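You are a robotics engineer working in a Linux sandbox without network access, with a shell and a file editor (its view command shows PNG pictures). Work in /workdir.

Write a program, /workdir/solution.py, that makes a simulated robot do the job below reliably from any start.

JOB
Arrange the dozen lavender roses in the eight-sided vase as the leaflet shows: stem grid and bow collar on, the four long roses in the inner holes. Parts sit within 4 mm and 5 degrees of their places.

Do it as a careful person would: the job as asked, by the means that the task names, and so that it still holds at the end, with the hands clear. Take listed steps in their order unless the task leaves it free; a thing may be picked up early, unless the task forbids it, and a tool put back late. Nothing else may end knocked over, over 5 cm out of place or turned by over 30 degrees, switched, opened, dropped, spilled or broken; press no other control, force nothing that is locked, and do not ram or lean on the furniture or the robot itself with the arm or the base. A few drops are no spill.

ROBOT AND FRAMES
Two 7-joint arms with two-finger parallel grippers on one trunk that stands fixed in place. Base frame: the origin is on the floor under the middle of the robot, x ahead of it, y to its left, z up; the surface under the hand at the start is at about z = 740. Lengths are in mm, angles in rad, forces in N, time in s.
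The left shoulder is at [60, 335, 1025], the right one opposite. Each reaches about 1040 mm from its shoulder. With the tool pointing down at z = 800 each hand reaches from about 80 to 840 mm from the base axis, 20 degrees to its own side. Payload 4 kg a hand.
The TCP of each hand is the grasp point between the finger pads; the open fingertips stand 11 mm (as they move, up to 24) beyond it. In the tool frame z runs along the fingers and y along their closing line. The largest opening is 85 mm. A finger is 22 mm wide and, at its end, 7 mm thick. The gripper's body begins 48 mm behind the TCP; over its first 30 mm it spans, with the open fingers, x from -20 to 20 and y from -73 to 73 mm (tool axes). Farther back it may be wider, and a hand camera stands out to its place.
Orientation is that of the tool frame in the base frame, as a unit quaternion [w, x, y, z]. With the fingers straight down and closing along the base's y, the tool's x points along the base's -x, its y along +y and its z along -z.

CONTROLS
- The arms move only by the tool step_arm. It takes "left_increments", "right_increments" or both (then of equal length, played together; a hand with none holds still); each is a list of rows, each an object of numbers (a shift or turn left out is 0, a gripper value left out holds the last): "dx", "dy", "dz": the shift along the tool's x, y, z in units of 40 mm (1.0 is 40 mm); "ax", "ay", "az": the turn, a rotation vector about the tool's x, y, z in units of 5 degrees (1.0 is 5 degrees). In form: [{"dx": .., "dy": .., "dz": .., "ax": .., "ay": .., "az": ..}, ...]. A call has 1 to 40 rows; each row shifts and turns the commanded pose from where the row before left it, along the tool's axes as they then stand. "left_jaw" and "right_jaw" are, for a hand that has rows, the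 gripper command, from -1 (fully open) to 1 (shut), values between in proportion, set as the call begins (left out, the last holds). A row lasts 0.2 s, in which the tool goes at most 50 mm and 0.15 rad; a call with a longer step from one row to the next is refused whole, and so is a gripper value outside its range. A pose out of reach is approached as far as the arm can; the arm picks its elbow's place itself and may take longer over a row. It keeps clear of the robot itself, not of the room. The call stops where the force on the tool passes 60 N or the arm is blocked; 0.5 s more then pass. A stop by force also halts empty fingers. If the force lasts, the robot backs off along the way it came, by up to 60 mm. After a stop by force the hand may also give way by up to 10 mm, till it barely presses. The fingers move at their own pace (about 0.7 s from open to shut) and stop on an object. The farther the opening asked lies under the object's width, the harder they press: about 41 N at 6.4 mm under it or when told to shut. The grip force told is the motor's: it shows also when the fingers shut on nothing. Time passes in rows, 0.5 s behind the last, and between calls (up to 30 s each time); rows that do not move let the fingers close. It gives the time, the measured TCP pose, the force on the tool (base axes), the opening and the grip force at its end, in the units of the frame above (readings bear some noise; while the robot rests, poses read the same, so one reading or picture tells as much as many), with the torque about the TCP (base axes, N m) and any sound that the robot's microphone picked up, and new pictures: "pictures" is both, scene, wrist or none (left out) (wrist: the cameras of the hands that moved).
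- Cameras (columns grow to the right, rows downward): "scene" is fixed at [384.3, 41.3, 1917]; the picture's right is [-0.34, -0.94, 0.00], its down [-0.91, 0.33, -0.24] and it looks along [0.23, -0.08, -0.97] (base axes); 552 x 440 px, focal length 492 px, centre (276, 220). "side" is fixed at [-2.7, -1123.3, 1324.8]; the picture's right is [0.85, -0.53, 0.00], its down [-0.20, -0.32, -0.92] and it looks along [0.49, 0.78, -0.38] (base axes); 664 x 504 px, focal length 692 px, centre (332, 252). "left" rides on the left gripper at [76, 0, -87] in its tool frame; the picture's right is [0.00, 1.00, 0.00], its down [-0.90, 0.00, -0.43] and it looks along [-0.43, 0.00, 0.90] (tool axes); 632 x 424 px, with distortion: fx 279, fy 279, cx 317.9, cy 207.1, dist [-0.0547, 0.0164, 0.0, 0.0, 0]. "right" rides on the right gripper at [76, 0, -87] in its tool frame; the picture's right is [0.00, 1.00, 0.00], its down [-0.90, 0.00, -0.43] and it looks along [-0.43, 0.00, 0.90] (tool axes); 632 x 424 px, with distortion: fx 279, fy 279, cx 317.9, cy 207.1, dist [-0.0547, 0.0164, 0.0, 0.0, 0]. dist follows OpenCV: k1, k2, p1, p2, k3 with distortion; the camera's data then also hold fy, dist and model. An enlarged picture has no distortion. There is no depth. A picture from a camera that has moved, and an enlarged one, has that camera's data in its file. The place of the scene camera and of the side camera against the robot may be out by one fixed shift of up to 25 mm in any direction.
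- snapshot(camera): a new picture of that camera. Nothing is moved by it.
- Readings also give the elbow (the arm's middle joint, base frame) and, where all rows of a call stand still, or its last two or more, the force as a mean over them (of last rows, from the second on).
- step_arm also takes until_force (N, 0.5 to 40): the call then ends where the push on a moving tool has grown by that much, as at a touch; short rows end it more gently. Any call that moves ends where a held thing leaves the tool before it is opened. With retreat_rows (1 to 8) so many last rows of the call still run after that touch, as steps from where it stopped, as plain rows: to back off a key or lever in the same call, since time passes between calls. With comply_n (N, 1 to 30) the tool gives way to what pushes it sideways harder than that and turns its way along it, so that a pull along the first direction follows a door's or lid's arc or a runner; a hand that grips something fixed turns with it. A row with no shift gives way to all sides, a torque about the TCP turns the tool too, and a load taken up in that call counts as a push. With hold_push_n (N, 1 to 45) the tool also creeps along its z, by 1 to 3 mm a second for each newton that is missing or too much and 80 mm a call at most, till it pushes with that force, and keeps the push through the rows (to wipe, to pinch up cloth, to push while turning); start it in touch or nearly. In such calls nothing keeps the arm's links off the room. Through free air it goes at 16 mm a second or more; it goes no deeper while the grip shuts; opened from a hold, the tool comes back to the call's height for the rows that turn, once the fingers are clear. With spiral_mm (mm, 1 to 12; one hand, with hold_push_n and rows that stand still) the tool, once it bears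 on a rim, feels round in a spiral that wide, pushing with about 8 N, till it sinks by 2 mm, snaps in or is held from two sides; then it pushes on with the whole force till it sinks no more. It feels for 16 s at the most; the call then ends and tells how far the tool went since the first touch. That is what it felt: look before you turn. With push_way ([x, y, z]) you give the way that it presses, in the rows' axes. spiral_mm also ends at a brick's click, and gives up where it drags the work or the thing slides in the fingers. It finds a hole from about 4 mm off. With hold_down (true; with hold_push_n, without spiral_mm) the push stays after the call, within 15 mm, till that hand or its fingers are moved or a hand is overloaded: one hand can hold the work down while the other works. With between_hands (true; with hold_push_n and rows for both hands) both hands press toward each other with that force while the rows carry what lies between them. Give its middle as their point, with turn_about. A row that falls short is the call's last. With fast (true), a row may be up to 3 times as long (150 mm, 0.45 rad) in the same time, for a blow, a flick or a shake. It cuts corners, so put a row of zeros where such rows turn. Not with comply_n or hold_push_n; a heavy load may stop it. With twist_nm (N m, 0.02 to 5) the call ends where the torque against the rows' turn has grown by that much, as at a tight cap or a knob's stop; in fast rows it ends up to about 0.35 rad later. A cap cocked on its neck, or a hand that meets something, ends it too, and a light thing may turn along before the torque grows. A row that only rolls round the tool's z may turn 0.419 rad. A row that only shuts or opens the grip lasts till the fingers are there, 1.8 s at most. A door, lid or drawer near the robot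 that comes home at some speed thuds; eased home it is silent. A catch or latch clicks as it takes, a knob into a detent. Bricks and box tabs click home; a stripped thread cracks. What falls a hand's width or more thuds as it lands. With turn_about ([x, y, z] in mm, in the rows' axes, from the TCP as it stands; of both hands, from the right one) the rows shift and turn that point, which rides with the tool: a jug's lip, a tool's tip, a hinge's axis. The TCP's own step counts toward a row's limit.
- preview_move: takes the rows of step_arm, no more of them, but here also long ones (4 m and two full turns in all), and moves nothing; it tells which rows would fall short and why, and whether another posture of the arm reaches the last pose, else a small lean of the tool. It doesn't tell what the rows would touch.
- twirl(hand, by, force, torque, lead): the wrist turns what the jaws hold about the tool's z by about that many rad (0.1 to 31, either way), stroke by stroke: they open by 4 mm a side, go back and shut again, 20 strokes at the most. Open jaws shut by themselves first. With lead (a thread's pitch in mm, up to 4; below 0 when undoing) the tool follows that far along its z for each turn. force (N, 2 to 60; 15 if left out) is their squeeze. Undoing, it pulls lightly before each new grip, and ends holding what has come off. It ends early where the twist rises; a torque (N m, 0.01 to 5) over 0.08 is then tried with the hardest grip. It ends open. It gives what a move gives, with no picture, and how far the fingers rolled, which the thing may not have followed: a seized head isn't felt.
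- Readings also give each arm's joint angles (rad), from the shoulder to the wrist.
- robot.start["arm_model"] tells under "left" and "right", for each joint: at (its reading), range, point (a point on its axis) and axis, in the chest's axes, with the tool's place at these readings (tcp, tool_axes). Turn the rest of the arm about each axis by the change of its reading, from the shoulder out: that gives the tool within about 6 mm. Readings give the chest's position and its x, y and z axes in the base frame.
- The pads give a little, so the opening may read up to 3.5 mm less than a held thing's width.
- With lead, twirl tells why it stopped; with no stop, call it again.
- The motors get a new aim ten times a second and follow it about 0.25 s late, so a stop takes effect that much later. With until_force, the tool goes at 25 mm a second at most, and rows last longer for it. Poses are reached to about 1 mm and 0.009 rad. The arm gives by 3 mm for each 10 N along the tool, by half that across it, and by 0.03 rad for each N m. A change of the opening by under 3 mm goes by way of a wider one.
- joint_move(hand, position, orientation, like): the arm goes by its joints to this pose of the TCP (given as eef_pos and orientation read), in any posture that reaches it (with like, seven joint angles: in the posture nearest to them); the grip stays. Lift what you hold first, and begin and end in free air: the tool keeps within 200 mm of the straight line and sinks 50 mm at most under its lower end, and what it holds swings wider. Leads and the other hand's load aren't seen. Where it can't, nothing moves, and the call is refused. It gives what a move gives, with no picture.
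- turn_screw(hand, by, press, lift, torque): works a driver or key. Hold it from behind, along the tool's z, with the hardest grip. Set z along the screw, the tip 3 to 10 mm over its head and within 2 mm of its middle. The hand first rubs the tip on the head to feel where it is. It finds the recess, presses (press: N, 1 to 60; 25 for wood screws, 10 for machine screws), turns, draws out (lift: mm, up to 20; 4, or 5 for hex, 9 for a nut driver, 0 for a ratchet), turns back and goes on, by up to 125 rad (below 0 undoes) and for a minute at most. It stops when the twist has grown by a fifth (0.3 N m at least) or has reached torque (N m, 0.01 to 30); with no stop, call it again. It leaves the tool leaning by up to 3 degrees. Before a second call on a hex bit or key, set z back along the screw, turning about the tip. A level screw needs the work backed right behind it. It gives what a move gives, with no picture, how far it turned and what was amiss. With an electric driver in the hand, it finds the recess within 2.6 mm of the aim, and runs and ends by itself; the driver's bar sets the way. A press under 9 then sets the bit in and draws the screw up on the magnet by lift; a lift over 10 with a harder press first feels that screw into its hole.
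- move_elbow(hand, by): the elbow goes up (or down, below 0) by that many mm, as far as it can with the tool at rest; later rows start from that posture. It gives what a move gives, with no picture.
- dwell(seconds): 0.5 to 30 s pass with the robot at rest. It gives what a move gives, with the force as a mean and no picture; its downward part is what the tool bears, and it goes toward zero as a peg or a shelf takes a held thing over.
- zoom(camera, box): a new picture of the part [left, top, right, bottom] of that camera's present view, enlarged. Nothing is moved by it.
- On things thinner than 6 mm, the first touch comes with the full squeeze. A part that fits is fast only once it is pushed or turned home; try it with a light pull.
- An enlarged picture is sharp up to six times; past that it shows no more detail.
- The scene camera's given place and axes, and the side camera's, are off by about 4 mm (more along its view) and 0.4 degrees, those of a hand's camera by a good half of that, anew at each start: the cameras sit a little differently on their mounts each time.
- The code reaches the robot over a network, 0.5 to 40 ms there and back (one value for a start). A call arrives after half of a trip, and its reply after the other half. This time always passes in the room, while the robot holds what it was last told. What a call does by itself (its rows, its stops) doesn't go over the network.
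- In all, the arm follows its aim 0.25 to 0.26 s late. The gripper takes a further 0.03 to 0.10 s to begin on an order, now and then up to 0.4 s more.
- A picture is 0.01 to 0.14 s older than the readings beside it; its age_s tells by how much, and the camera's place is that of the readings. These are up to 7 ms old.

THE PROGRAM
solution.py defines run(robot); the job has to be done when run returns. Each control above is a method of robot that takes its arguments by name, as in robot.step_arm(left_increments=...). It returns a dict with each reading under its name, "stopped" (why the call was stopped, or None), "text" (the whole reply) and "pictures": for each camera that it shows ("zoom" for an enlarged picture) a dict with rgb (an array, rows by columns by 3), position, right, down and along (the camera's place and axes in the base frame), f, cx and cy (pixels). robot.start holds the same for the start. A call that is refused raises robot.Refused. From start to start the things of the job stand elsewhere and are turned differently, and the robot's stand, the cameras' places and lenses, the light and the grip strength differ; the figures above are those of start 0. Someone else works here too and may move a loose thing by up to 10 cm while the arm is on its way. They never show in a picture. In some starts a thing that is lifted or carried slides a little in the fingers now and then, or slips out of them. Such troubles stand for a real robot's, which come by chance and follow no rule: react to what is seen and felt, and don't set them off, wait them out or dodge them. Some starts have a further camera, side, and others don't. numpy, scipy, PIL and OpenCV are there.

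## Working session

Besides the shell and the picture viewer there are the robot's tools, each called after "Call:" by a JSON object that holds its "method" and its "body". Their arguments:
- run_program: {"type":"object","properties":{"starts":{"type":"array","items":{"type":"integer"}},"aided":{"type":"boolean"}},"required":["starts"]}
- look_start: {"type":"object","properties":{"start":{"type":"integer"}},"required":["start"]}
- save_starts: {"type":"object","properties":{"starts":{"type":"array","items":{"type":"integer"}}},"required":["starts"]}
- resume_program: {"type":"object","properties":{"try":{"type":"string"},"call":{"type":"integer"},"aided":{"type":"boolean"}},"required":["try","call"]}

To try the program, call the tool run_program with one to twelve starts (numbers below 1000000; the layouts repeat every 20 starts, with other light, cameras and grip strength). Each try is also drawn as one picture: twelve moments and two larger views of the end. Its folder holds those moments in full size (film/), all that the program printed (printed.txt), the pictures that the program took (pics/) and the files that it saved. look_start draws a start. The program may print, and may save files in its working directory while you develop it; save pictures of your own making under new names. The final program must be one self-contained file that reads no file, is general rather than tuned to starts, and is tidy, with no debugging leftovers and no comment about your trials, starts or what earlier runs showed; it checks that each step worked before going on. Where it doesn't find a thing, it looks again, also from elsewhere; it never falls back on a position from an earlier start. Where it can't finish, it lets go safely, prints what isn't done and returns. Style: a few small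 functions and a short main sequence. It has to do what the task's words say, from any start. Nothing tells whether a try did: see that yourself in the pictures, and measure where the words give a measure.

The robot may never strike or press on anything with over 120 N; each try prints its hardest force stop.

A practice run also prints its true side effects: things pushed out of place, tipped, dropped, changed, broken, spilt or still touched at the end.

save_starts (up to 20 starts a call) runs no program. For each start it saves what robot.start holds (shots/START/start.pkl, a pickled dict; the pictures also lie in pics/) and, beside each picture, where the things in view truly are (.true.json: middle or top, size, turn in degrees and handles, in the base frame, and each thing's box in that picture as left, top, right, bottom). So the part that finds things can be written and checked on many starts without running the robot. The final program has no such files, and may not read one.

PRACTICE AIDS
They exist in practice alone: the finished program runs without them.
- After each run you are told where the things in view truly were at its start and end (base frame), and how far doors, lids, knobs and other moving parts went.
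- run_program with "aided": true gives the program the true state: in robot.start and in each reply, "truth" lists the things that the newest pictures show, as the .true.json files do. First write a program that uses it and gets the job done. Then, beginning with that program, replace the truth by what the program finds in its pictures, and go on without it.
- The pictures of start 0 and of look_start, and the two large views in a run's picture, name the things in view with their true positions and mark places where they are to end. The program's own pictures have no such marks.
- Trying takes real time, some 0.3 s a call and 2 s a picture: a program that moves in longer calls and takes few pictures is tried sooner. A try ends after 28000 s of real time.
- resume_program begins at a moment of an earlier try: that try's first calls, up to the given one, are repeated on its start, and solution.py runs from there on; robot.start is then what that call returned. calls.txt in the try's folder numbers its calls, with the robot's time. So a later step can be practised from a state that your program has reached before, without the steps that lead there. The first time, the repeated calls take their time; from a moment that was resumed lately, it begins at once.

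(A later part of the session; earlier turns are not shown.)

Call:
{"method": "run_program", "body": {"starts": [2,4,9,12,18,21,23,537], "aided": true}}

```text
start 2: the program ran to its end; ended at 1465 s after 782 calls; force stops 0; side effects: none; picture: runs/039_start2/film.png
truly, at the start (base frame, mm): eight-sided vase middle [450.0, 40.0, 840.0], turned -68.0 degrees; stem grid middle [292.0, 40.0, 774.0], turned -68.0 degrees; bow collar middle [630.0, 40.0, 755.0], turned 90.0 degrees; long lavender rose middle [596.0, 412.0, 754.0], turned 180.0 degrees; long lavender rose middle [596.0, 323.0, 754.0], turned 180.0 degrees; long lavender rose middle [596.0, -243.0, 754.0], turned 180.0 degrees; long lavender rose middle [595.0, -332.0, 754.0], turned 180.0 degrees; short lavender rose middle [474.0, 368.0, 754.0], turned 0.0 degrees; short lavender rose middle [474.0, 278.0, 754.0], turned 0.0 degrees; short lavender rose middle [474.0, 218.0, 754.0], turned 0.0 degrees; short lavender rose middle [474.0, 158.0, 754.0], turned 0.0 degrees; short lavender rose middle [474.0, -78.0, 754.0], turned 0.0 degrees; short lavender rose middle [474.0, -138.0, 754.0], turned 0.0 degrees; short lavender rose middle [474.0, -198.0, 754.0], turned 0.0 degrees; short lavender rose middle [474.0, -288.0, 754.0], turned 0.0 degrees; folded baby t-shirt middle [463.0, -508.0, 775.0], turned -90.0 degrees
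truly, at the end (base frame, mm): eight-sided vase middle [450.0, 40.0, 840.0], turned -68.0 degrees; stem grid middle [450.0, 40.0, 938.0], turned -70.0 degrees; bow collar middle [444.0, 35.0, 933.0], turned -71.0 degrees; long lavender rose middle [468.0, 73.0, 1108.0], turned -102.0 degrees; long lavender rose middle [415.0, 57.0, 1108.0], turned -103.0 degrees; long lavender rose middle [484.0, 22.0, 1108.0], turned 107.0 degrees; long lavender rose middle [435.0, 4.0, 1108.0], turned 86.0 degrees; short lavender rose middle [493.0, 80.0, 1007.0], turned -106.0 degrees; short lavender rose middle [509.0, 37.0, 1007.0], turned -108.0 degrees; short lavender rose middle [452.0, 99.0, 1007.0], turned -33.0 degrees; short lavender rose middle [411.0, 85.0, 1007.0], turned -60.0 degrees; short lavender rose middle [447.0, -19.0, 1007.0], turned 63.0 degrees; short lavender rose middle [488.0, -5.0, 1007.0], turned 107.0 degrees; short lavender rose middle [391.0, 43.0, 1007.0], turned 84.0 degrees; short lavender rose middle [405.0, 1.0, 1007.0], turned -132.0 degrees

start 4: the program ran to its end; ended at 1191 s after 637 calls; force stops 0; side effects: dz short was dropped, not set down; dz short was dropped, not set down; dz short was dropped, not set down; picture: runs/039_start4/film.png
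truly, at the start (base frame, mm): eight-sided vase middle [550.0, 90.0, 840.0], turned -68.0 degrees; stem grid middle [392.0, 90.0, 774.0], turned -68.0 degrees; bow collar middle [730.0, 90.0, 755.0], turned 90.0 degrees; long lavender rose middle [696.0, 462.0, 754.0], turned 180.0 degrees; long lavender rose middle [696.0, 373.0, 754.0], turned 180.0 degrees; long lavender rose middle [696.0, -193.0, 754.0], turned 180.0 degrees; long lavender rose middle [696.0, -282.0, 754.0], turned 180.0 degrees; short lavender rose middle [574.0, 418.0, 754.0], turned 0.0 degrees; short lavender rose middle [574.0, 328.0, 754.0], turned 0.0 degrees; short lavender rose middle [574.0, 268.0, 754.0], turned 0.0 degrees; short lavender rose middle [574.0, 208.0, 754.0], turned 0.0 degrees; short lavender rose middle [574.0, -28.0, 754.0], turned 0.0 degrees; short lavender rose middle [574.0, -88.0, 754.0], turned 0.0 degrees; short lavender rose middle [574.0, -148.0, 754.0], turned 0.0 degrees; short lavender rose middle [574.0, -238.0, 754.0], turned 0.0 degrees
truly, at the end (base frame, mm): eight-sided vase middle [550.0, 90.0, 840.0], turned -68.0 degrees; stem grid middle [550.0, 89.0, 938.0], turned -67.0 degrees; bow collar middle [544.0, 87.0, 933.0], turned -70.0 degrees; long lavender rose middle [562.0, 121.0, 1109.0], turned -78.0 degrees; long lavender rose middle [519.0, 102.0, 1109.0], turned -72.0 degrees; long lavender rose middle [582.0, 78.0, 1109.0], turned 96.0 degrees; long lavender rose middle [538.0, 58.0, 1109.0], turned 79.0 degrees; short lavender rose middle [507.0, 130.0, 1007.0], turned 147.0 degrees; short lavender rose middle [609.0, 89.0, 1007.0], turned -93.0 degrees; short lavender rose middle [591.0, 130.0, 1007.0], turned -89.0 degrees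; short lavender rose middle [550.0, 148.0, 1007.0], turned -66.0 degrees; short lavender rose middle [550.0, 30.0, 1007.0], turned 67.0 degrees; short lavender rose middle [591.0, 47.0, 1007.0], turned 103.0 degrees; short lavender rose middle [491.0, 90.0, 1007.0], turned -114.0 degrees; short lavender rose middle [508.0, 47.0, 1007.0], turned 88.0 degrees

start 9: the program ran to its end; ended at 1475 s after 775 calls; force stops 0; side effects: dz short was dropped, not set down; dz short was dropped, not set down; dz short was dropped, not set down; picture: runs/039_start9/film.png
truly, at the start (base frame, mm): eight-sided vase middle [500.0, 40.0, 840.0], turned -68.0 degrees; stem grid middle [342.0, 40.0, 774.0], turned -68.0 degrees; bow collar middle [680.0, 40.0, 755.0], turned 90.0 degrees; long lavender rose middle [646.0, 412.0, 754.0], turned 180.0 degrees; long lavender rose middle [646.0, 323.0, 754.0], turned 180.0 degrees; long lavender rose middle [646.0, -243.0, 754.0], turned 180.0 degrees; long lavender rose middle [645.0, -332.0, 754.0], turned 180.0 degrees; short lavender rose middle [524.0, 368.0, 754.0], turned 0.0 degrees; short lavender rose middle [524.0, 278.0, 754.0], turned 0.0 degrees; short lavender rose middle [524.0, 218.0, 754.0], turned 0.0 degrees; short lavender rose middle [524.0, 158.0, 754.0], turned 0.0 degrees; short lavender rose middle [524.0, -78.0, 754.0], turned 0.0 degrees; short lavender rose middle [524.0, -138.0, 754.0], turned 0.0 degrees; short lavender rose middle [524.0, -198.0, 754.0], turned 0.0 degrees; short lavender rose middle [524.0, -288.0, 754.0], turned 0.0 degrees
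truly, at the end (base frame, mm): eight-sided vase middle [503.0, 70.0, 840.0], turned -68.0 degrees; stem grid middle [502.0, 70.0, 938.0], turned -68.0 degrees; bow collar middle [497.0, 69.0, 933.0], turned -70.0 degrees; long lavender rose middle [516.0, 101.0, 1109.0], turned -97.0 degrees; long lavender rose middle [470.0, 82.0, 1109.0], turned -79.0 degrees; long lavender rose middle [534.0, 59.0, 1109.0], turned 104.0 degrees; long lavender rose middle [489.0, 39.0, 1109.0], turned 88.0 degrees; short lavender rose middle [503.0, 129.0, 1007.0], turned 56.0 degrees; short lavender rose middle [561.0, 69.0, 1007.0], turned -101.0 degrees; short lavender rose middle [545.0, 111.0, 1007.0], turned -84.0 degrees; short lavender rose middle [461.0, 111.0, 1007.0], turned -60.0 degrees; short lavender rose middle [544.0, 28.0, 1007.0], turned 88.0 degrees; short lavender rose middle [444.0, 68.0, 1007.0], turned 62.0 degrees; short lavender rose middle [502.0, 11.0, 1007.0], turned -68.0 degrees; short lavender rose middle [461.0, 30.0, 1007.0], turned 46.0 degrees

start 12: the program ran to its end; ended at 2011 s after 1042 calls; force stops 0; side effects: dz short is still touched; dz short was dropped, not set down; dz short was dropped, not set down; dz short was dropped, not set down; picture: runs/039_start12/film.png
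truly, at the start (base frame, mm): eight-sided vase middle [450.0, -10.0, 840.0], turned -68.0 degrees; stem grid middle [292.0, -10.0, 774.0], turned -68.0 degrees; bow collar middle [630.0, -10.0, 755.0], turned 90.0 degrees; long lavender rose middle [596.0, 362.0, 754.0], turned 180.0 degrees; long lavender rose middle [596.0, 273.0, 754.0], turned 180.0 degrees; long lavender rose middle [596.0, -293.0, 754.0], turned 180.0 degrees; long lavender rose middle [595.0, -382.0, 754.0], turned 180.0 degrees; short lavender rose middle [474.0, 318.0, 754.0], turned 0.0 degrees; short lavender rose middle [474.0, 228.0, 754.0], turned 0.0 degrees; short lavender rose middle [474.0, 168.0, 754.0], turned 0.0 degrees; short lavender rose middle [474.0, 108.0, 754.0], turned 0.0 degrees; short lavender rose middle [474.0, -128.0, 754.0], turned 0.0 degrees; short lavender rose middle [474.0, -188.0, 754.0], turned 0.0 degrees; short lavender rose middle [474.0, -248.0, 754.0], turned 0.0 degrees; short lavender rose middle [474.0, -338.0, 754.0], turned 0.0 degrees
truly, at the end (base frame, mm): eight-sided vase middle [450.0, -10.0, 840.0], turned -68.0 degrees; stem grid middle [451.0, -10.0, 938.0], turned -67.0 degrees; bow collar middle [444.0, -14.0, 933.0], turned -66.0 degrees; long lavender rose middle [466.0, 21.0, 1109.0], turned -104.0 degrees; long lavender rose middle [420.0, 1.0, 1109.0], turned -86.0 degrees; long lavender rose middle [485.0, -28.0, 1108.0], turned 105.0 degrees; long lavender rose middle [440.0, -45.0, 1109.0], turned 80.0 degrees; short lavender rose middle [317.0, 233.0, 754.0], turned 129.0 degrees; short lavender rose middle [510.0, -11.0, 1007.0], turned -108.0 degrees; short lavender rose middle [492.0, 33.0, 1007.0], turned -104.0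 degrees; short lavender rose middle [409.0, 31.0, 1007.0], turned -66.0 degrees; short lavender rose middle [452.0, -69.0, 1007.0], turned 67.0 degrees; short lavender rose middle [493.0, -52.0, 1007.0], turned 104.0 degrees; short lavender rose middle [392.0, -11.0, 1007.0], turned 136.0 degrees; short lavender rose middle [411.0, -53.0, 1007.0], turned -42.0 degrees; folded baby t-shirt middle [463.0, -558.0, 775.0], turned -90.0 degrees

start 18: the program ran to its end; ended at 1567 s after 797 calls; force stops 0; side effects: dz short is still touched; dz short was dropped, not set down; dz long was dropped, not set down; picture: runs/039_start18/film.png
truly, at the start (base frame, mm): eight-sided vase middle [450.0, 40.0, 840.0], turned -68.0 degrees; stem grid middle [292.0, 40.0, 774.0], turned -68.0 degrees; bow collar middle [630.0, 40.0, 755.0], turned 90.0 degrees; long lavender rose middle [596.0, 412.0, 754.0], turned 180.0 degrees; long lavender rose middle [596.0, 323.0, 754.0], turned 180.0 degrees; long lavender rose middle [596.0, -243.0, 754.0], turned 180.0 degrees; long lavender rose middle [595.0, -332.0, 754.0], turned 180.0 degrees; short lavender rose middle [474.0, 368.0, 754.0], turned 0.0 degrees; short lavender rose middle [474.0, 278.0, 754.0], turned 0.0 degrees; short lavender rose middle [474.0, 218.0, 754.0], turned 0.0 degrees; short lavender rose middle [474.0, 158.0, 754.0], turned 0.0 degrees; short lavender rose middle [474.0, -78.0, 754.0], turned 0.0 degrees; short lavender rose middle [474.0, -138.0, 754.0], turned 0.0 degrees; short lavender rose middle [474.0, -198.0, 754.0], turned 0.0 degrees; short lavender rose middle [474.0, -288.0, 754.0], turned 0.0 degrees
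truly, at the end (base frame, mm): eight-sided vase middle [450.0, 40.0, 840.0], turned -68.0 degrees; stem grid middle [449.0, 39.0, 938.0], turned -68.0 degrees; bow collar middle [442.0, 39.0, 933.0], turned -70.0 degrees; long lavender rose middle [462.0, 71.0, 1109.0], turned -100.0 degrees; long lavender rose middle [418.0, 58.0, 1109.0], turned -88.0 degrees; long lavender rose middle [480.0, 28.0, 1109.0], turned 107.0 degrees; long lavender rose middle [443.0, 6.0, 1109.0], turned -4.0 degrees; short lavender rose middle [474.0, 368.0, 754.0], turned 0.0 degrees; short lavender rose middle [474.0, 278.0, 754.0], turned 0.0 degrees; short lavender rose middle [474.0, 218.0, 754.0], turned 0.0 degrees; short lavender rose middle [474.0, 158.0, 754.0], turned 0.0 degrees; short lavender rose middle [407.0, -2.0, 1007.0], turned 75.0 degrees; short lavender rose middle [230.0, -372.0, 778.0], turned 52.0 degrees; short lavender rose middle [390.0, 41.0, 1007.0], turned 96.0 degrees; short lavender rose middle [491.0, -2.0, 1007.0], turned 55.0 degrees; folded baby t-shirt middle [463.0, -509.0, 775.0], turned -90.0 degrees

start 21: the program ran to its end; ended at 1621 s after 828 calls; force stops 0; side effects: dz short was dropped, not set down; dz long was dropped, not set down; dz short was dropped, not set down; picture: runs/039_start21/film.png
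truly, at the start (base frame, mm): eight-sided vase middle [441.0, 143.0, 840.0], turned -86.0 degrees; stem grid middle [292.0, 140.0, 774.0], turned -68.0 degrees; bow collar middle [630.0, 140.0, 755.0], turned 90.0 degrees; long lavender rose middle [596.0, 512.0, 754.0], turned 180.0 degrees; long lavender rose middle [596.0, 423.0, 754.0], turned 180.0 degrees; long lavender rose middle [596.0, -143.0, 754.0], turned 180.0 degrees; long lavender rose middle [596.0, -232.0, 754.0], turned 180.0 degrees; short lavender rose middle [474.0, 468.0, 754.0], turned 0.0 degrees; short lavender rose middle [474.0, 378.0, 754.0], turned 0.0 degrees; short lavender rose middle [474.0, 318.0, 754.0], turned 0.0 degrees; short lavender rose middle [474.0, 258.0, 754.0], turned 0.0 degrees; short lavender rose middle [474.0, 22.0, 754.0], turned 0.0 degrees; short lavender rose middle [474.0, -38.0, 754.0], turned 0.0 degrees; short lavender rose middle [474.0, -98.0, 754.0], turned 0.0 degrees; short lavender rose middle [474.0, -188.0, 754.0], turned 0.0 degrees; rose vase leaflet middle [856.0, 164.0, 873.0], turned -87.0 degrees
truly, at the end (base frame, mm): eight-sided vase middle [441.0, 143.0, 840.0], turned -86.0 degrees; stem grid middle [441.0, 144.0, 938.0], turned -85.0 degrees; bow collar middle [434.0, 140.0, 933.0], turned -85.0 degrees; long lavender rose middle [414.0, 167.0, 1109.0], turned 58.0 degrees; long lavender rose middle [463.0, 170.0, 1109.0], turned -90.0 degrees; long lavender rose middle [465.0, 120.0, 1109.0], turned 111.0 degrees; long lavender rose middle [418.0, 116.0, 1109.0], turned 72.0 degrees; short lavender rose middle [458.0, 200.0, 1007.0], turned -86.0 degrees; short lavender rose middle [493.0, 170.0, 1007.0], turned -97.0 degrees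; short lavender rose middle [385.0, 161.0, 1007.0], turned -87.0 degrees; short lavender rose middle [414.0, 195.0, 1007.0], turned -53.0 degrees; short lavender rose middle [466.0, 91.0, 1007.0], turned 35.0 degrees; short lavender rose middle [422.0, 88.0, 1007.0], turned -82.0 degrees; short lavender rose middle [496.0, 125.0, 1007.0], turned 102.0 degrees; short lavender rose middle [388.0, 117.0, 1007.0], turned 53.0 degrees

start 23: the program ran to its end; ended at 1915 s after 991 calls; force stops 0; side effects: dz long was dropped, not set down; dz short was dropped, not set down; dz long was dropped, not set down; dz short was dropped, not set down; picture: runs/039_start23/film.png
truly, at the start (base frame, mm): eight-sided vase middle [500.0, 90.0, 840.0], turned -68.0 degrees; stem grid middle [340.0, 88.0, 774.0], turned -71.0 degrees; bow collar middle [680.0, 90.0, 755.0], turned 90.0 degrees; long lavender rose middle [646.0, 462.0, 754.0], turned 180.0 degrees; long lavender rose middle [646.0, 373.0, 754.0], turned 180.0 degrees; long lavender rose middle [646.0, -193.0, 754.0], turned 180.0 degrees; long lavender rose middle [646.0, -282.0, 754.0], turned 180.0 degrees; short lavender rose middle [524.0, 418.0, 754.0], turned 0.0 degrees; short lavender rose middle [524.0, 328.0, 754.0], turned 0.0 degrees; short lavender rose middle [524.0, 268.0, 754.0], turned 0.0 degrees; short lavender rose middle [524.0, 208.0, 754.0], turned 0.0 degrees; short lavender rose middle [524.0, -28.0, 754.0], turned 0.0 degrees; short lavender rose middle [524.0, -88.0, 754.0], turned 0.0 degrees; short lavender rose middle [524.0, -148.0, 754.0], turned 0.0 degrees; short lavender rose middle [524.0, -238.0, 754.0], turned 0.0 degrees; folded baby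 t-shirt middle [513.0, -458.0, 775.0], turned -90.0 degrees
truly, at the end (base frame, mm): eight-sided vase middle [500.0, 90.0, 840.0], turned -68.0 degrees; stem grid middle [501.0, 88.0, 938.0], turned -67.0 degrees; bow collar middle [494.0, 86.0, 933.0], turned -67.0 degrees; long lavender rose middle [513.0, 115.0, 1109.0], turned 116.0 degrees; long lavender rose middle [466.0, 104.0, 1108.0], turned 88.0 degrees; long lavender rose middle [532.0, 76.0, 1109.0], turned 59.0 degrees; long lavender rose middle [488.0, 57.0, 1109.0], turned 83.0 degrees; short lavender rose middle [458.0, 129.0, 1007.0], turned -85.0 degrees; short lavender rose middle [560.0, 87.0, 1007.0], turned -99.0 degrees; short lavender rose middle [543.0, 130.0, 1007.0], turned -92.0 degrees; short lavender rose middle [501.0, 147.0, 1007.0], turned -111.0 degrees; short lavender rose middle [460.0, 47.0, 1007.0], turned -113.0 degrees; short lavender rose middle [501.0, 30.0, 1007.0], turned -41.0 degrees; short lavender rose middle [442.0, 88.0, 1007.0], turned 75.0 degrees; short lavender rose middle [543.0, 47.0, 1007.0], turned 107.0 degrees

start 537: the program ran to its end; ended at 2052 s after 905 calls; force stops 3, the hardest at 86 N; side effects: none; picture: runs/039_start537/film.png
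truly, at the start (base frame, mm): eight-sided vase middle [500.0, -10.0, 840.0], turned -68.0 degrees; stem grid middle [342.0, -10.0, 774.0], turned -68.0 degrees; bow collar middle [680.0, -10.0, 755.0], turned 90.0 degrees; long lavender rose middle [646.0, 362.0, 754.0], turned 180.0 degrees; long lavender rose middle [646.0, 273.0, 754.0], turned 180.0 degrees; long lavender rose middle [646.0, -293.0, 754.0], turned 180.0 degrees; long lavender rose middle [645.0, -382.0, 754.0], turned 180.0 degrees; short lavender rose middle [524.0, 318.0, 754.0], turned 0.0 degrees; short lavender rose middle [524.0, 228.0, 754.0], turned 0.0 degrees; short lavender rose middle [524.0, 168.0, 754.0], turned 0.0 degrees; short lavender rose middle [524.0, 108.0, 754.0], turned 0.0 degrees; short lavender rose middle [524.0, -128.0, 754.0], turned 0.0 degrees; short lavender rose middle [524.0, -188.0, 754.0], turned 0.0 degrees; short lavender rose middle [524.0, -248.0, 754.0], turned 0.0 degrees; short lavender rose middle [524.0, -338.0, 754.0], turned 0.0 degrees; folded baby t-shirt middle [513.0, -558.0, 775.0], turned -90.0 degrees
truly, at the end (base frame, mm): eight-sided vase middle [497.0, -23.0, 840.0], turned -54.0 degrees; stem grid middle [497.0, -20.0, 954.0], turned -53.0 degrees; bow collar middle [489.0, -23.0, 949.0], turned -53.0 degrees; long lavender rose middle [479.0, 42.0, 1095.0], turned -144.0 degrees; long lavender rose middle [444.0, 16.0, 1095.0], turned -75.0 degrees; long lavender rose middle [515.0, 7.0, 1103.0], turned 107.0 degrees; long lavender rose middle [472.0, -27.0, 1104.0], turned 57.0 degrees; short lavender rose middle [524.0, 318.0, 754.0], turned 0.0 degrees; short lavender rose middle [524.0, 228.0, 754.0], turned 0.0 degrees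; short lavender rose middle [524.0, 168.0, 754.0], turned 0.0 degrees; short lavender rose middle [524.0, 108.0, 754.0], turned 0.0 degrees; short lavender rose middle [524.0, -128.0, 754.0], turned 0.0 degrees; short lavender rose middle [407.0, -421.0, 780.0], turned 54.0 degrees; short lavender rose middle [438.0, -23.0, 998.0], turned -30.0 degrees; short lavender rose middle [524.0, -338.0, 754.0], turned 0.0 degrees; folded baby t-shirt middle [514.0, -558.0, 775.0], turned -89.0 degrees
```

```bash
cd /workdir; for d in runs/039*; do echo "## $d"; awk '/^=====/{s=$4} /DROP/{getline n; print "["s"] "$0; print n; next} /SETBACK dropped/{next} /!!!!!|JAM|WIDTH|STOP|LEAN|REFUSED|GAVE|Error|ot done/{print "["s"] "$0}' $d/printed.txt | sed 's/!!!!! //;s/SETBACK //; s/  */ /g' | cut -c1-110 | uniq -c -f2 | sed 's/^ *1 //'; done
```

```text
## runs/039_start12
[7] 508/275 DROP at 0.59 <[ 489.1 -295. 1058.7] [ 33.8 -34.2 -160.9]> elev 34
 509.4 276 step_arm heard: thud
[7] LEAN 5 3299 2.171269 [267.5 316.9 743.4] [ 94.1 -19.6 27.5]
[8] REFUSED joint_move it found no way there; nothing moved
[9] 692/377 DROP at 0.19 <[ 472.5 -319.4 902.4] [ 7.6 -3. -163.5]> elev 3
 692.6 378 step_arm heard: thud
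[9] LEAN 5 2683 2.250489 [225. 225.9 743.4] [ 94.7 -15.4 28.2]
[10] 830/449 DROP at 0.83 <[ 484.8 -229. 1201.8] [ 10.3 -68.1 -101.3]> elev 68
 TRUE short(450,-217,1104 y54 t24)
[10] 855/464 the rose sat badly in the fingers
[10] LEAN 5 2844 2.2454972 [294.8 318.7 743.4] [ 58.9 -50.5 63.1]
[12] REFUSED joint_move it found no way there; nothing moved
[13] 1125/602 DROP at 0.81 <[ 467.7 263.8 1145.3] [-43.8 -56.7 154.4]> elev 57
 1126.1 603 step_arm heard: thud, thud
[13] LEAN 5 780 1.3607742 [396.1 225.3 743.4] [ 56.9 -77.2 28.4]
[14] 1260/673 DROP at 0.26 <[403.4 165. 985.5] [ 11.3 0.4 131.9]> elev 0
 1261.1 674 step_arm heard: thud
[14] LEAN 5 559 2.2294335 [372.2 267.8 743.4] [-74.5 -59.6 29.8]
[14] 1342/717 the rose has tipped in the fingers
[14] LEAN 5 677 2.5566456 [418.1 303.7 743.4] [-75.9 -60.1 25.3]
[14] 1417/751 the grasp missed
[14] LEAN 5 438 2.408036 [387.1 282.7 743.4] [-74.5 -61. 27.1]
[14] 1492/784 the grasp missed
[14] 1529/804 the rose has tipped in the fingers
[14] LEAN 5 334 1.9025279 [177.6 129.5 743.4] [46.3 17.4 86.9]
[14] 1608/843 the rose has tipped in the fingers
[14] LEAN 5 533 2.3877685 [398.2 291.8 743.4] [-74.5 -59.6 29.8]
[14] 1683/877 the grasp missed
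[14] LEAN 5 509 2.3087268 [382.1 278.4 743.4] [-76.3 -59.4 25.4]
[14] 1750/909 the grasp missed
[14] 1789/930 the rose has tipped in the fingers
[14] LEAN 5 729 1.6487678 [166. 120. 743.4] [59.6 29.8 74.5]
[14] 1862/966 the rose has tipped in the fingers
[14] LEAN 5 578 2.5444782 [412.9 302.5 743.4] [-74.5 -60.1 28.9]
[14] 1922/996 the grasp missed
[14] LEAN 5 400 2.1633573 [346.2 251.7 743.4] [-74.5 -61. 27.1]
[14] 1996/1033 the rose has tipped in the fingers
[14] Not done: 'plant rose' and what follows it; 11 of 12 roses are in the vase.
## runs/039_start18
[2] 211/102 the left arm finds no clear way
[6] 490/255 DROP at 0.67 <[ 454.7 -206.1 1205.4] [149.3 -54.5 133.8]> elev 55
 TRUE long (446,-354,765 y64 t90) short(474,-276,754 y-85 t87)
[6] LEAN 5 5712 2.2827907 [295.9 366.6 743.4] [ 87.4 -29.1 38.9]
[8] 679/360 DROP at 0.75 <[ 512.3 -151.5 1183.2] [ 42.7 -52.2 -139.3]> elev 52
 680.0 361 step_arm heard: thud, thud
[8] LEAN 5 3367 2.1766772 [315.4 366.6 743.4] [ 59. -49.9 63.5]
[9] 808/430 DROP at 0.88 <[ 417.5 -190.3 1214.5] [ 60.6 -83.1 -150.7]> elev 83
 809.1 431 step_arm heard: thud
[9] LEAN 5 3940 4.30642 [ 369.1 -395.8 743.4] [ 9.3 85.4 51.2]
[9] 875/462 the rose has been moved
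[9] LEAN 5 3012 4.0192513 [ 370.6 -397.5 743.4] [ 7.8 85.8 50.7]
[10] WIDTH 1031.9 537 step_arm right 6.5 -> 9.2 [302.9, -382.6, 879.4]
[10] JAM 1035/538
[10] 1037/544 the rose lay too near the vase
[10] LEAN 5 3767 2.4234102 [224.5 272.7 743.4] [ 95.8 -12.8 25.6]
[10] 1079/563 the right arm finds no clear way
[10] LEAN 5 1210 1.8397816 [ 110.5 -312.2 743.4] [55.2 24.5 79.7]
[10] 1141/592 the grasp missed
[10] LEAN 5 3781 2.3559513 [603.6 286.6 743.4] [-94.2 -20.2 26.9]
[10] 1183/612 the right arm finds no clear way
[10] 1199/620 the rose has been moved
[10] LEAN 5 3861 2.479799 [277.2 275.9 743.4] [ 89.9 -22.5 37.5]
[10] 1253/643 the right arm finds no clear way
[10] LEAN 5 1109 1.8426828 [267.7 157.5 743.4] [ 59.6 -29.8 74.5]
[10] 1319/674 the grasp missed
[10] LEAN 5 3058 2.334593 [310.3 277.7 743.4] [ 94.5 -16.5 28.3]
[10] 1362/698 the right arm finds no clear way
[10] 1380/707 the rose has been moved
[10] LEAN 5 3593 2.2995968 [596.2 286. 743.4] [-85.3 -30.1 42.6]
[10] 1442/736 the rose has been moved
[10] LEAN 5 1572 2.0680468 [271.7 157.5 743.4] [ 59.6 -29.8 74.5]
[10] 1502/768 the rose has been moved
[10] LEAN 5 4190 2.3368325 [612.7 285.4 743.4] [-91.1 -23.3 33.9]
[10] 1546/788 the right arm finds no clear way
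[10] Not done: 'plant rose' and what follows it; 7 of 12 roses are in the vase.
## runs/039_start2
      3 [3] 292/150 the left arm finds no clear way
[7] 551/299 the rose sat badly in the fingers
[7] LEAN 5 4968 2.1606252 [291.3 369.6 743.4] [ 91. -24.8 33.1]
[9] 737/399 DROP at 0.15 <[ 484. -281.6 915.5] [ 6.1 -2.4 -168.1]> elev 2
 737.6 400 step_arm heard: thud
[9] LEAN 5 2381 2.12739 [588.7 381.5 743.4] [-93.3 -25.4 25.4]
[12] 998/537 DROP at 0.81 <[ 554.4 225.9 1196.2] [-35.7 -56.7 132.4]> elev 57
 998.4 538 step_arm heard: thud
[12] LEAN 5 1132 2.9878592 [461.8 153.4 743.4] [31.9 31.9 89.3]
[12] 1037/557 the left arm finds no clear way
[12] LEAN 5 1319 3.1286986 [459.3 154.9 743.4] [31.6 31.6 89.5]
[12] 1073/574 the left arm finds no clear way
[12] LEAN 5 1269 2.3689704 [454.9 176.6 743.4] [ 45.8 -85. 26.1]
[12] 1130/598 the rose has been moved
[13] 1218/648 DROP at 0.99 <[ 388. 279.9 1284.8] [129.2 -85.2 -39.2]> elev 85
 TRUE short(475,111,754 y33 t87) short(392,262,1209 y-59 t4)
[14] 1298/691 the rose lay too near the vase
[14] LEAN 5 522 2.5892017 [443.2 252.6 743.4] [ 60.1 -75.9 25.3]
[14] 1353/724 the grasp missed
[14] LEAN 5 242 2.2524872 [425. 276.6 743.4] [ 61.2 -75.1 25. ]
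## runs/039_start21
[2] 236/120 the bow collar has turned in the fingers
[4] 368/195 DROP at 0.14 <[535.6 484.2 959.6] [-166.3 -13. -173.3]> elev 13
 369.4 196 step_arm heard: thud
[4] LEAN 5 4420 2.142092 [520.5 461. 743.4] [-50.3 -7.2 86.2]
[7] 618/329 DROP at 0.28 <[518.1 -32.8 956.9] [ 17. -6.4 -153.4]> elev 6
 619.4 330 step_arm heard: thud
[7] LEAN 5 2899 2.9463909 [325.4 -96.8 743.4] [59.8 -8.9 79.7]
[7] 693/366 the grasp missed
[7] LEAN 5 4251 2.7592885 [ 319.1 -100.6 743.4] [61. -7.2 78.9]
[7] 785/404 the grasp missed
[7] LEAN 5 1931 2.7721272 [ 325.1 -100.4 743.4] [63.9 -6.4 76.7]
[7] 867/438 the grasp missed
[8] 963/488 DROP at 0.54 <[ 459.4 -135.3 1026.9] [ 22.3 -30.7 -151.9]> elev 31
 964.4 489 step_arm heard: thud
[8] LEAN 5 3565 2.2983108 [608.7 386.1 743.4] [-94.2 -20.2 26.9]
[10] 1201/607 the rose lay too near the vase
[10] LEAN 5 2644 2.2349026 [248.4 463.1 743.4] [ 93.3 -21.5 28.7]
[10] 1274/640 DROP at 0.15 <[458.8 -53.4 930.1] [ 36.3 -8.3 -154.9]> elev 8
 1274.4 641 step_arm heard: thud
[10] LEAN 5 1506 1.9053148 [227. 374.5 743.4] [ 92.5 -18.2 33.4]
[10] REFUSED joint_move it found no way there; nothing moved
## runs/039_start23
[1] 171/79 the stem grid has turned in the fingers
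      2 [2] 232/113 the left arm finds no clear way
[3] 317/157 DROP at 0.27 <[ 514.5 375.9 1100.6] [-169. -12.5 -160. ]> elev 12
 318.0 158 step_arm heard: thud
[3] LEAN 5 9572 2.4871225 [ 297.6 -149.2 743.4] [94.3 16.3 29. ]
[3] 372/187 the rose has been moved
[3] LEAN 5 9475 2.629944 [ 282.4 -148.3 743.4] [90.4 21.3 37.2]
[3] 428/218 the grasp missed
[3] LEAN 5 8016 2.5503402 [384.9 264.8 743.4] [80.8 30.3 50.5]
[3] 498/250 the grasp missed
[3] REFUSED joint_move it found no way there; nothing moved
[4] 584/302 DROP at 0.58 <[ 547.7 357.5 1146.3] [-142.4 -46. -140.9]> elev 46
 584.9 303 step_arm heard: thud
[4] LEAN 5 8450 2.4619904 [ 273.8 -147.7 743.4] [90.4 21.3 37.2]
[4] 631/324 the left arm finds no clear way
[4] LEAN 5 6276 2.237946 [ 735.6 -202.5 743.4] [-93.7 20.4 28.5]
      2 [4] 696/357 the left arm finds no clear way
[4] 753/368 the rose has turned in the fingers
[5] 818/406 DROP at 0.2 <[ 607.2 -182.4 954.9] [162.6 -13.7 167.8]> elev 14
 818.6 407 step_arm heard: thud
[5] LEAN 5 4859 2.6038086 [ 965. -283.3 743.4] [-71. 13.8 69. ]
[5] 872/430 the right arm finds no clear way
[5] LEAN 5 6261 2.3514044 [ 505.1 -286.7 743.4] [89. 9.5 44.5]
[5] 930/456 the grasp missed
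[5] LEAN 5 5233 2.1870725 [ 997.1 -283.7 743.4] [-86.6 9.4 49.1]
[8] 1171/587 DROP at 0.51 <[ 584.8 -104.9 1046.1] [ 33.8 -22.5 -153.3]> elev 23
 1171.6 588 step_arm heard: thud
[8] LEAN 5 1422 2.2624986 [533.2 -13.9 743.4] [ 28.8 -32.4 90.1]
[9] 1290/654 DROP at 0.22 <[ 522.1 -133.1 1045.9] [ 32. -22.2 -144.3]> elev 22
 1291.2 655 step_arm heard: thud
[9] LEAN 5 1380 1.9941977 [513.9 -1.3 743.4] [-31.9 -61.8 71.8]
[10] 1427/727 the rose lay too near the vase
[10] LEAN 5 804 2.1112554 [327.6 208.4 743.4] [ 57.1 -30.5 76.2]
[10] 1499/761 DROP at 0.66 <[ 474.3 -157.6 1044.3] [ 28. -41.6 -149. ]> elev 42
 1500.3 762 step_arm heard: thud, thud
[10] LEAN 5 696 2.0704305 [330.5 206.1 743.4] [ 56.1 -29.4 77.4]
[11] REFUSED joint_move it found no way there; nothing moved
[14] 1817/930 DROP at 0.57 <[ 567.3 248.2 1078.8] [-19.1 -38.1 120. ]> elev 38
 1817.9 931 step_arm heard: thud, thud
[14] LEAN 5 360 1.9912443 [468.9 185.5 743.4] [ 85.5 -45.3 25.2]
[14] REFUSED joint_move it found no way there; nothing moved
## runs/039_start4
[2] 222/107 the left arm finds no clear way
[7] 528/278 DROP at 0.39 <[ 506.6 -122.4 997.2] [ 28. -17. -155.3]> elev 17
 528.8 279 step_arm heard: thud
[7] LEAN 5 1965 2.1185045 [704.3 430.1 743.4] [-47.9 -61. 63.1]
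[8] REFUSED joint_move it found no way there; nothing moved
[10] 780/413 DROP at 0.35 <[606. -73.1 967.9] [ 19.2 -16.6 -132.9]> elev 17
 781.0 414 step_arm heard: thud
[10] LEAN 5 913 1.5495639 [776.2 438.9 743.4] [-54.1 -61.3 57.7]
[13] 1033/548 DROP at 0.16 <[593.4 408.2 914.8] [ -6.7 -6.6 168.1]> elev 7
 1033.8 549 step_arm heard: thud
[13] LEAN 5 511 1.9228722 [786.9 205. 743.4] [-44.1 28.4 85.1]
[13] REFUSED joint_move it found no way there; nothing moved
## runs/039_start537
[7] 489/267 DROP at 0.32 <[ 516.3 -215.5 968.5] [ 17.9 -12.5 -150.3]> elev 12
 490.1 268 step_arm heard: thud
[7] LEAN 5 3585 2.297798 [ 348.8 -241.4 743.4] [93.3 25.4 25.4]
[8] REFUSED joint_move it found no way there; nothing moved
[8] WIDTH 649.8 348 step_arm right 5.9 -> 3.6 [597.8, -244.5, 1280.4]
[8] WIDTH 669.3 359 step_arm right 17.9 -> 20.2 [596.1, -242.8, 1281.6]
      2 [8] 733/382 the grid on the vase is not to be found
[8] STOP 946.8 450 joint_move stopped (left hand): the force on the tool passed its limit at 67 N (the reading
      3 [8] 947/450 the grid on the vase is not to be found
[8] STOP 1208.9 553 joint_move stopped (left hand): the force on the tool passed its limit at 83 N (the readin
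[8] STOP 1264.5 571 joint_move stopped (left hand): the arm was blocked (forearm on something outside); the co
[8] 1264/571 the grid on the vase is not to be found
[8] STOP 1277.6 577 joint_move stopped (left hand): the force on the tool passed its limit at 86 N (the readin
[8] REFUSED joint_move it found no way there; nothing moved
[8] 1371/611 the grid on the vase is not to be found
[9] WIDTH 1384.3 616 joint_move right 20.2 -> 17.9 [467.1, -433.2, 1109.7]
[9] STOP 1384.3 616 joint_move stopped (right hand): the held thing left the tool; the commanded pose is now t
[9] 1384/616 stopped (right hand): the held thing left the tool; the commanded pose is now the measured one
[9] LEAN 5 4863 2.6929169 [ 356.1 -247.2 743.4] [ 49.1 -83.3 25.6]
[9] 1453/648 the grasp missed
[9] LEAN 5 3673 2.28008 [322.7 319.1 743.4] [ 93.4 -20.4 29.2]
[9] 1533/680 the rose has been moved
[9] LEAN 5 3837 2.3071594 [367.8 320.2 743.4] [ 57.5 -51.1 63.9]
[9] 1590/703 the right arm finds no clear way
[9] 1608/712 the rose has been moved
[9] LEAN 5 2134 2.3691943 [ 303.2 -337.5 743.4] [ 62.5 -23.8 74.4]
[9] 1686/745 the rose has been moved
[9] LEAN 5 3553 2.414314 [431.3 232.6 743.4] [ -5.5 -55.4 83.1]
[9] 1739/767 the right arm finds no clear way
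[9] LEAN 5 1717 2.1620045 [ 283.8 -306.9 743.4] [ 71.5 -65. 26. ]
      2 [9] 1816/798 the rose has been moved
[9] LEAN 5 4053 2.532569 [ 247.4 -277.1 743.4] [ 73.6 -62. 27.1]
[9] 1902/838 the grasp missed
[9] LEAN 5 4308 2.517665 [ 307.9 -337.6 743.4] [ 60.1 -24.1 76.2]
[9] 1973/867 the rose has been moved
[9] LEAN 5 2317 1.9111209 [ 408. -437.1 743.4] [-57.1 73.4 36.7]
[9] 2036/896 the rose has been moved
[9] Not done: 'plant rose' and what follows it; 6 of 12 roses are in the vase.
## runs/039_start9
[2] 222/109 the left arm finds no clear way
[6] 474/257 the rose has turned in the fingers
[7] 537/291 DROP at 0.99 <[ 366. -95. 1281.8] [175.9 -83.7 80.6]> elev 84
 TRUE short(377,-88,1206 y61 t7)
[8] 598/326 DROP at 0.32 <[ 562.4 -102.6 930.9] [ 24.2 -1.6 -153.1]> elev 2
 598.4 327 step_arm heard: thud
[8] LEAN 5 1089 1.6088073 [332.2 220.2 743.4] [ 56. -38.8 73.2]
[9] 726/395 DROP at 0.5 <[ 501.5 -231.1 1085.5] [ 24.9 -33.3 -151.7]> elev 33
 726.4 396 step_arm heard: thud, thud
[9] LEAN 5 2090 2.2040343 [718.8 383.7 743.4] [-55. -55. 62.9]
[10] 901/479 the rose lay too near the vase
[10] LEAN 5 544 1.7441214 [755.1 286.4 743.4] [-64.9 -46.4 60.3]
[12] 1093/578 DROP at 0.47 <[587.2 232.9 977.9] [-25.5 -16.8 141.2]> elev 17
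 1094.0 579 step_arm heard: thud
[12] LEAN 5 1721 2.6306117 [536.2 154.4 743.4] [23. 32.2 91.9]
[14] 1292/682 the rose lay too near the vase
[14] LEAN 5 288 1.0651988 [462.5 257.5 743.4] [ 88.9 -38.1 25.4]
[14] 1376/721 DROP at 0.71 <[ 505.8 301.5 1105. ] [-39.6 -50.2 142.1]> elev 50
 1376.7 722 step_arm heard: thud, thud
[14] LEAN 5 465 1.1372205 [472.8 235.8 743.4] [ 72.4 -63.4 27.2]
```

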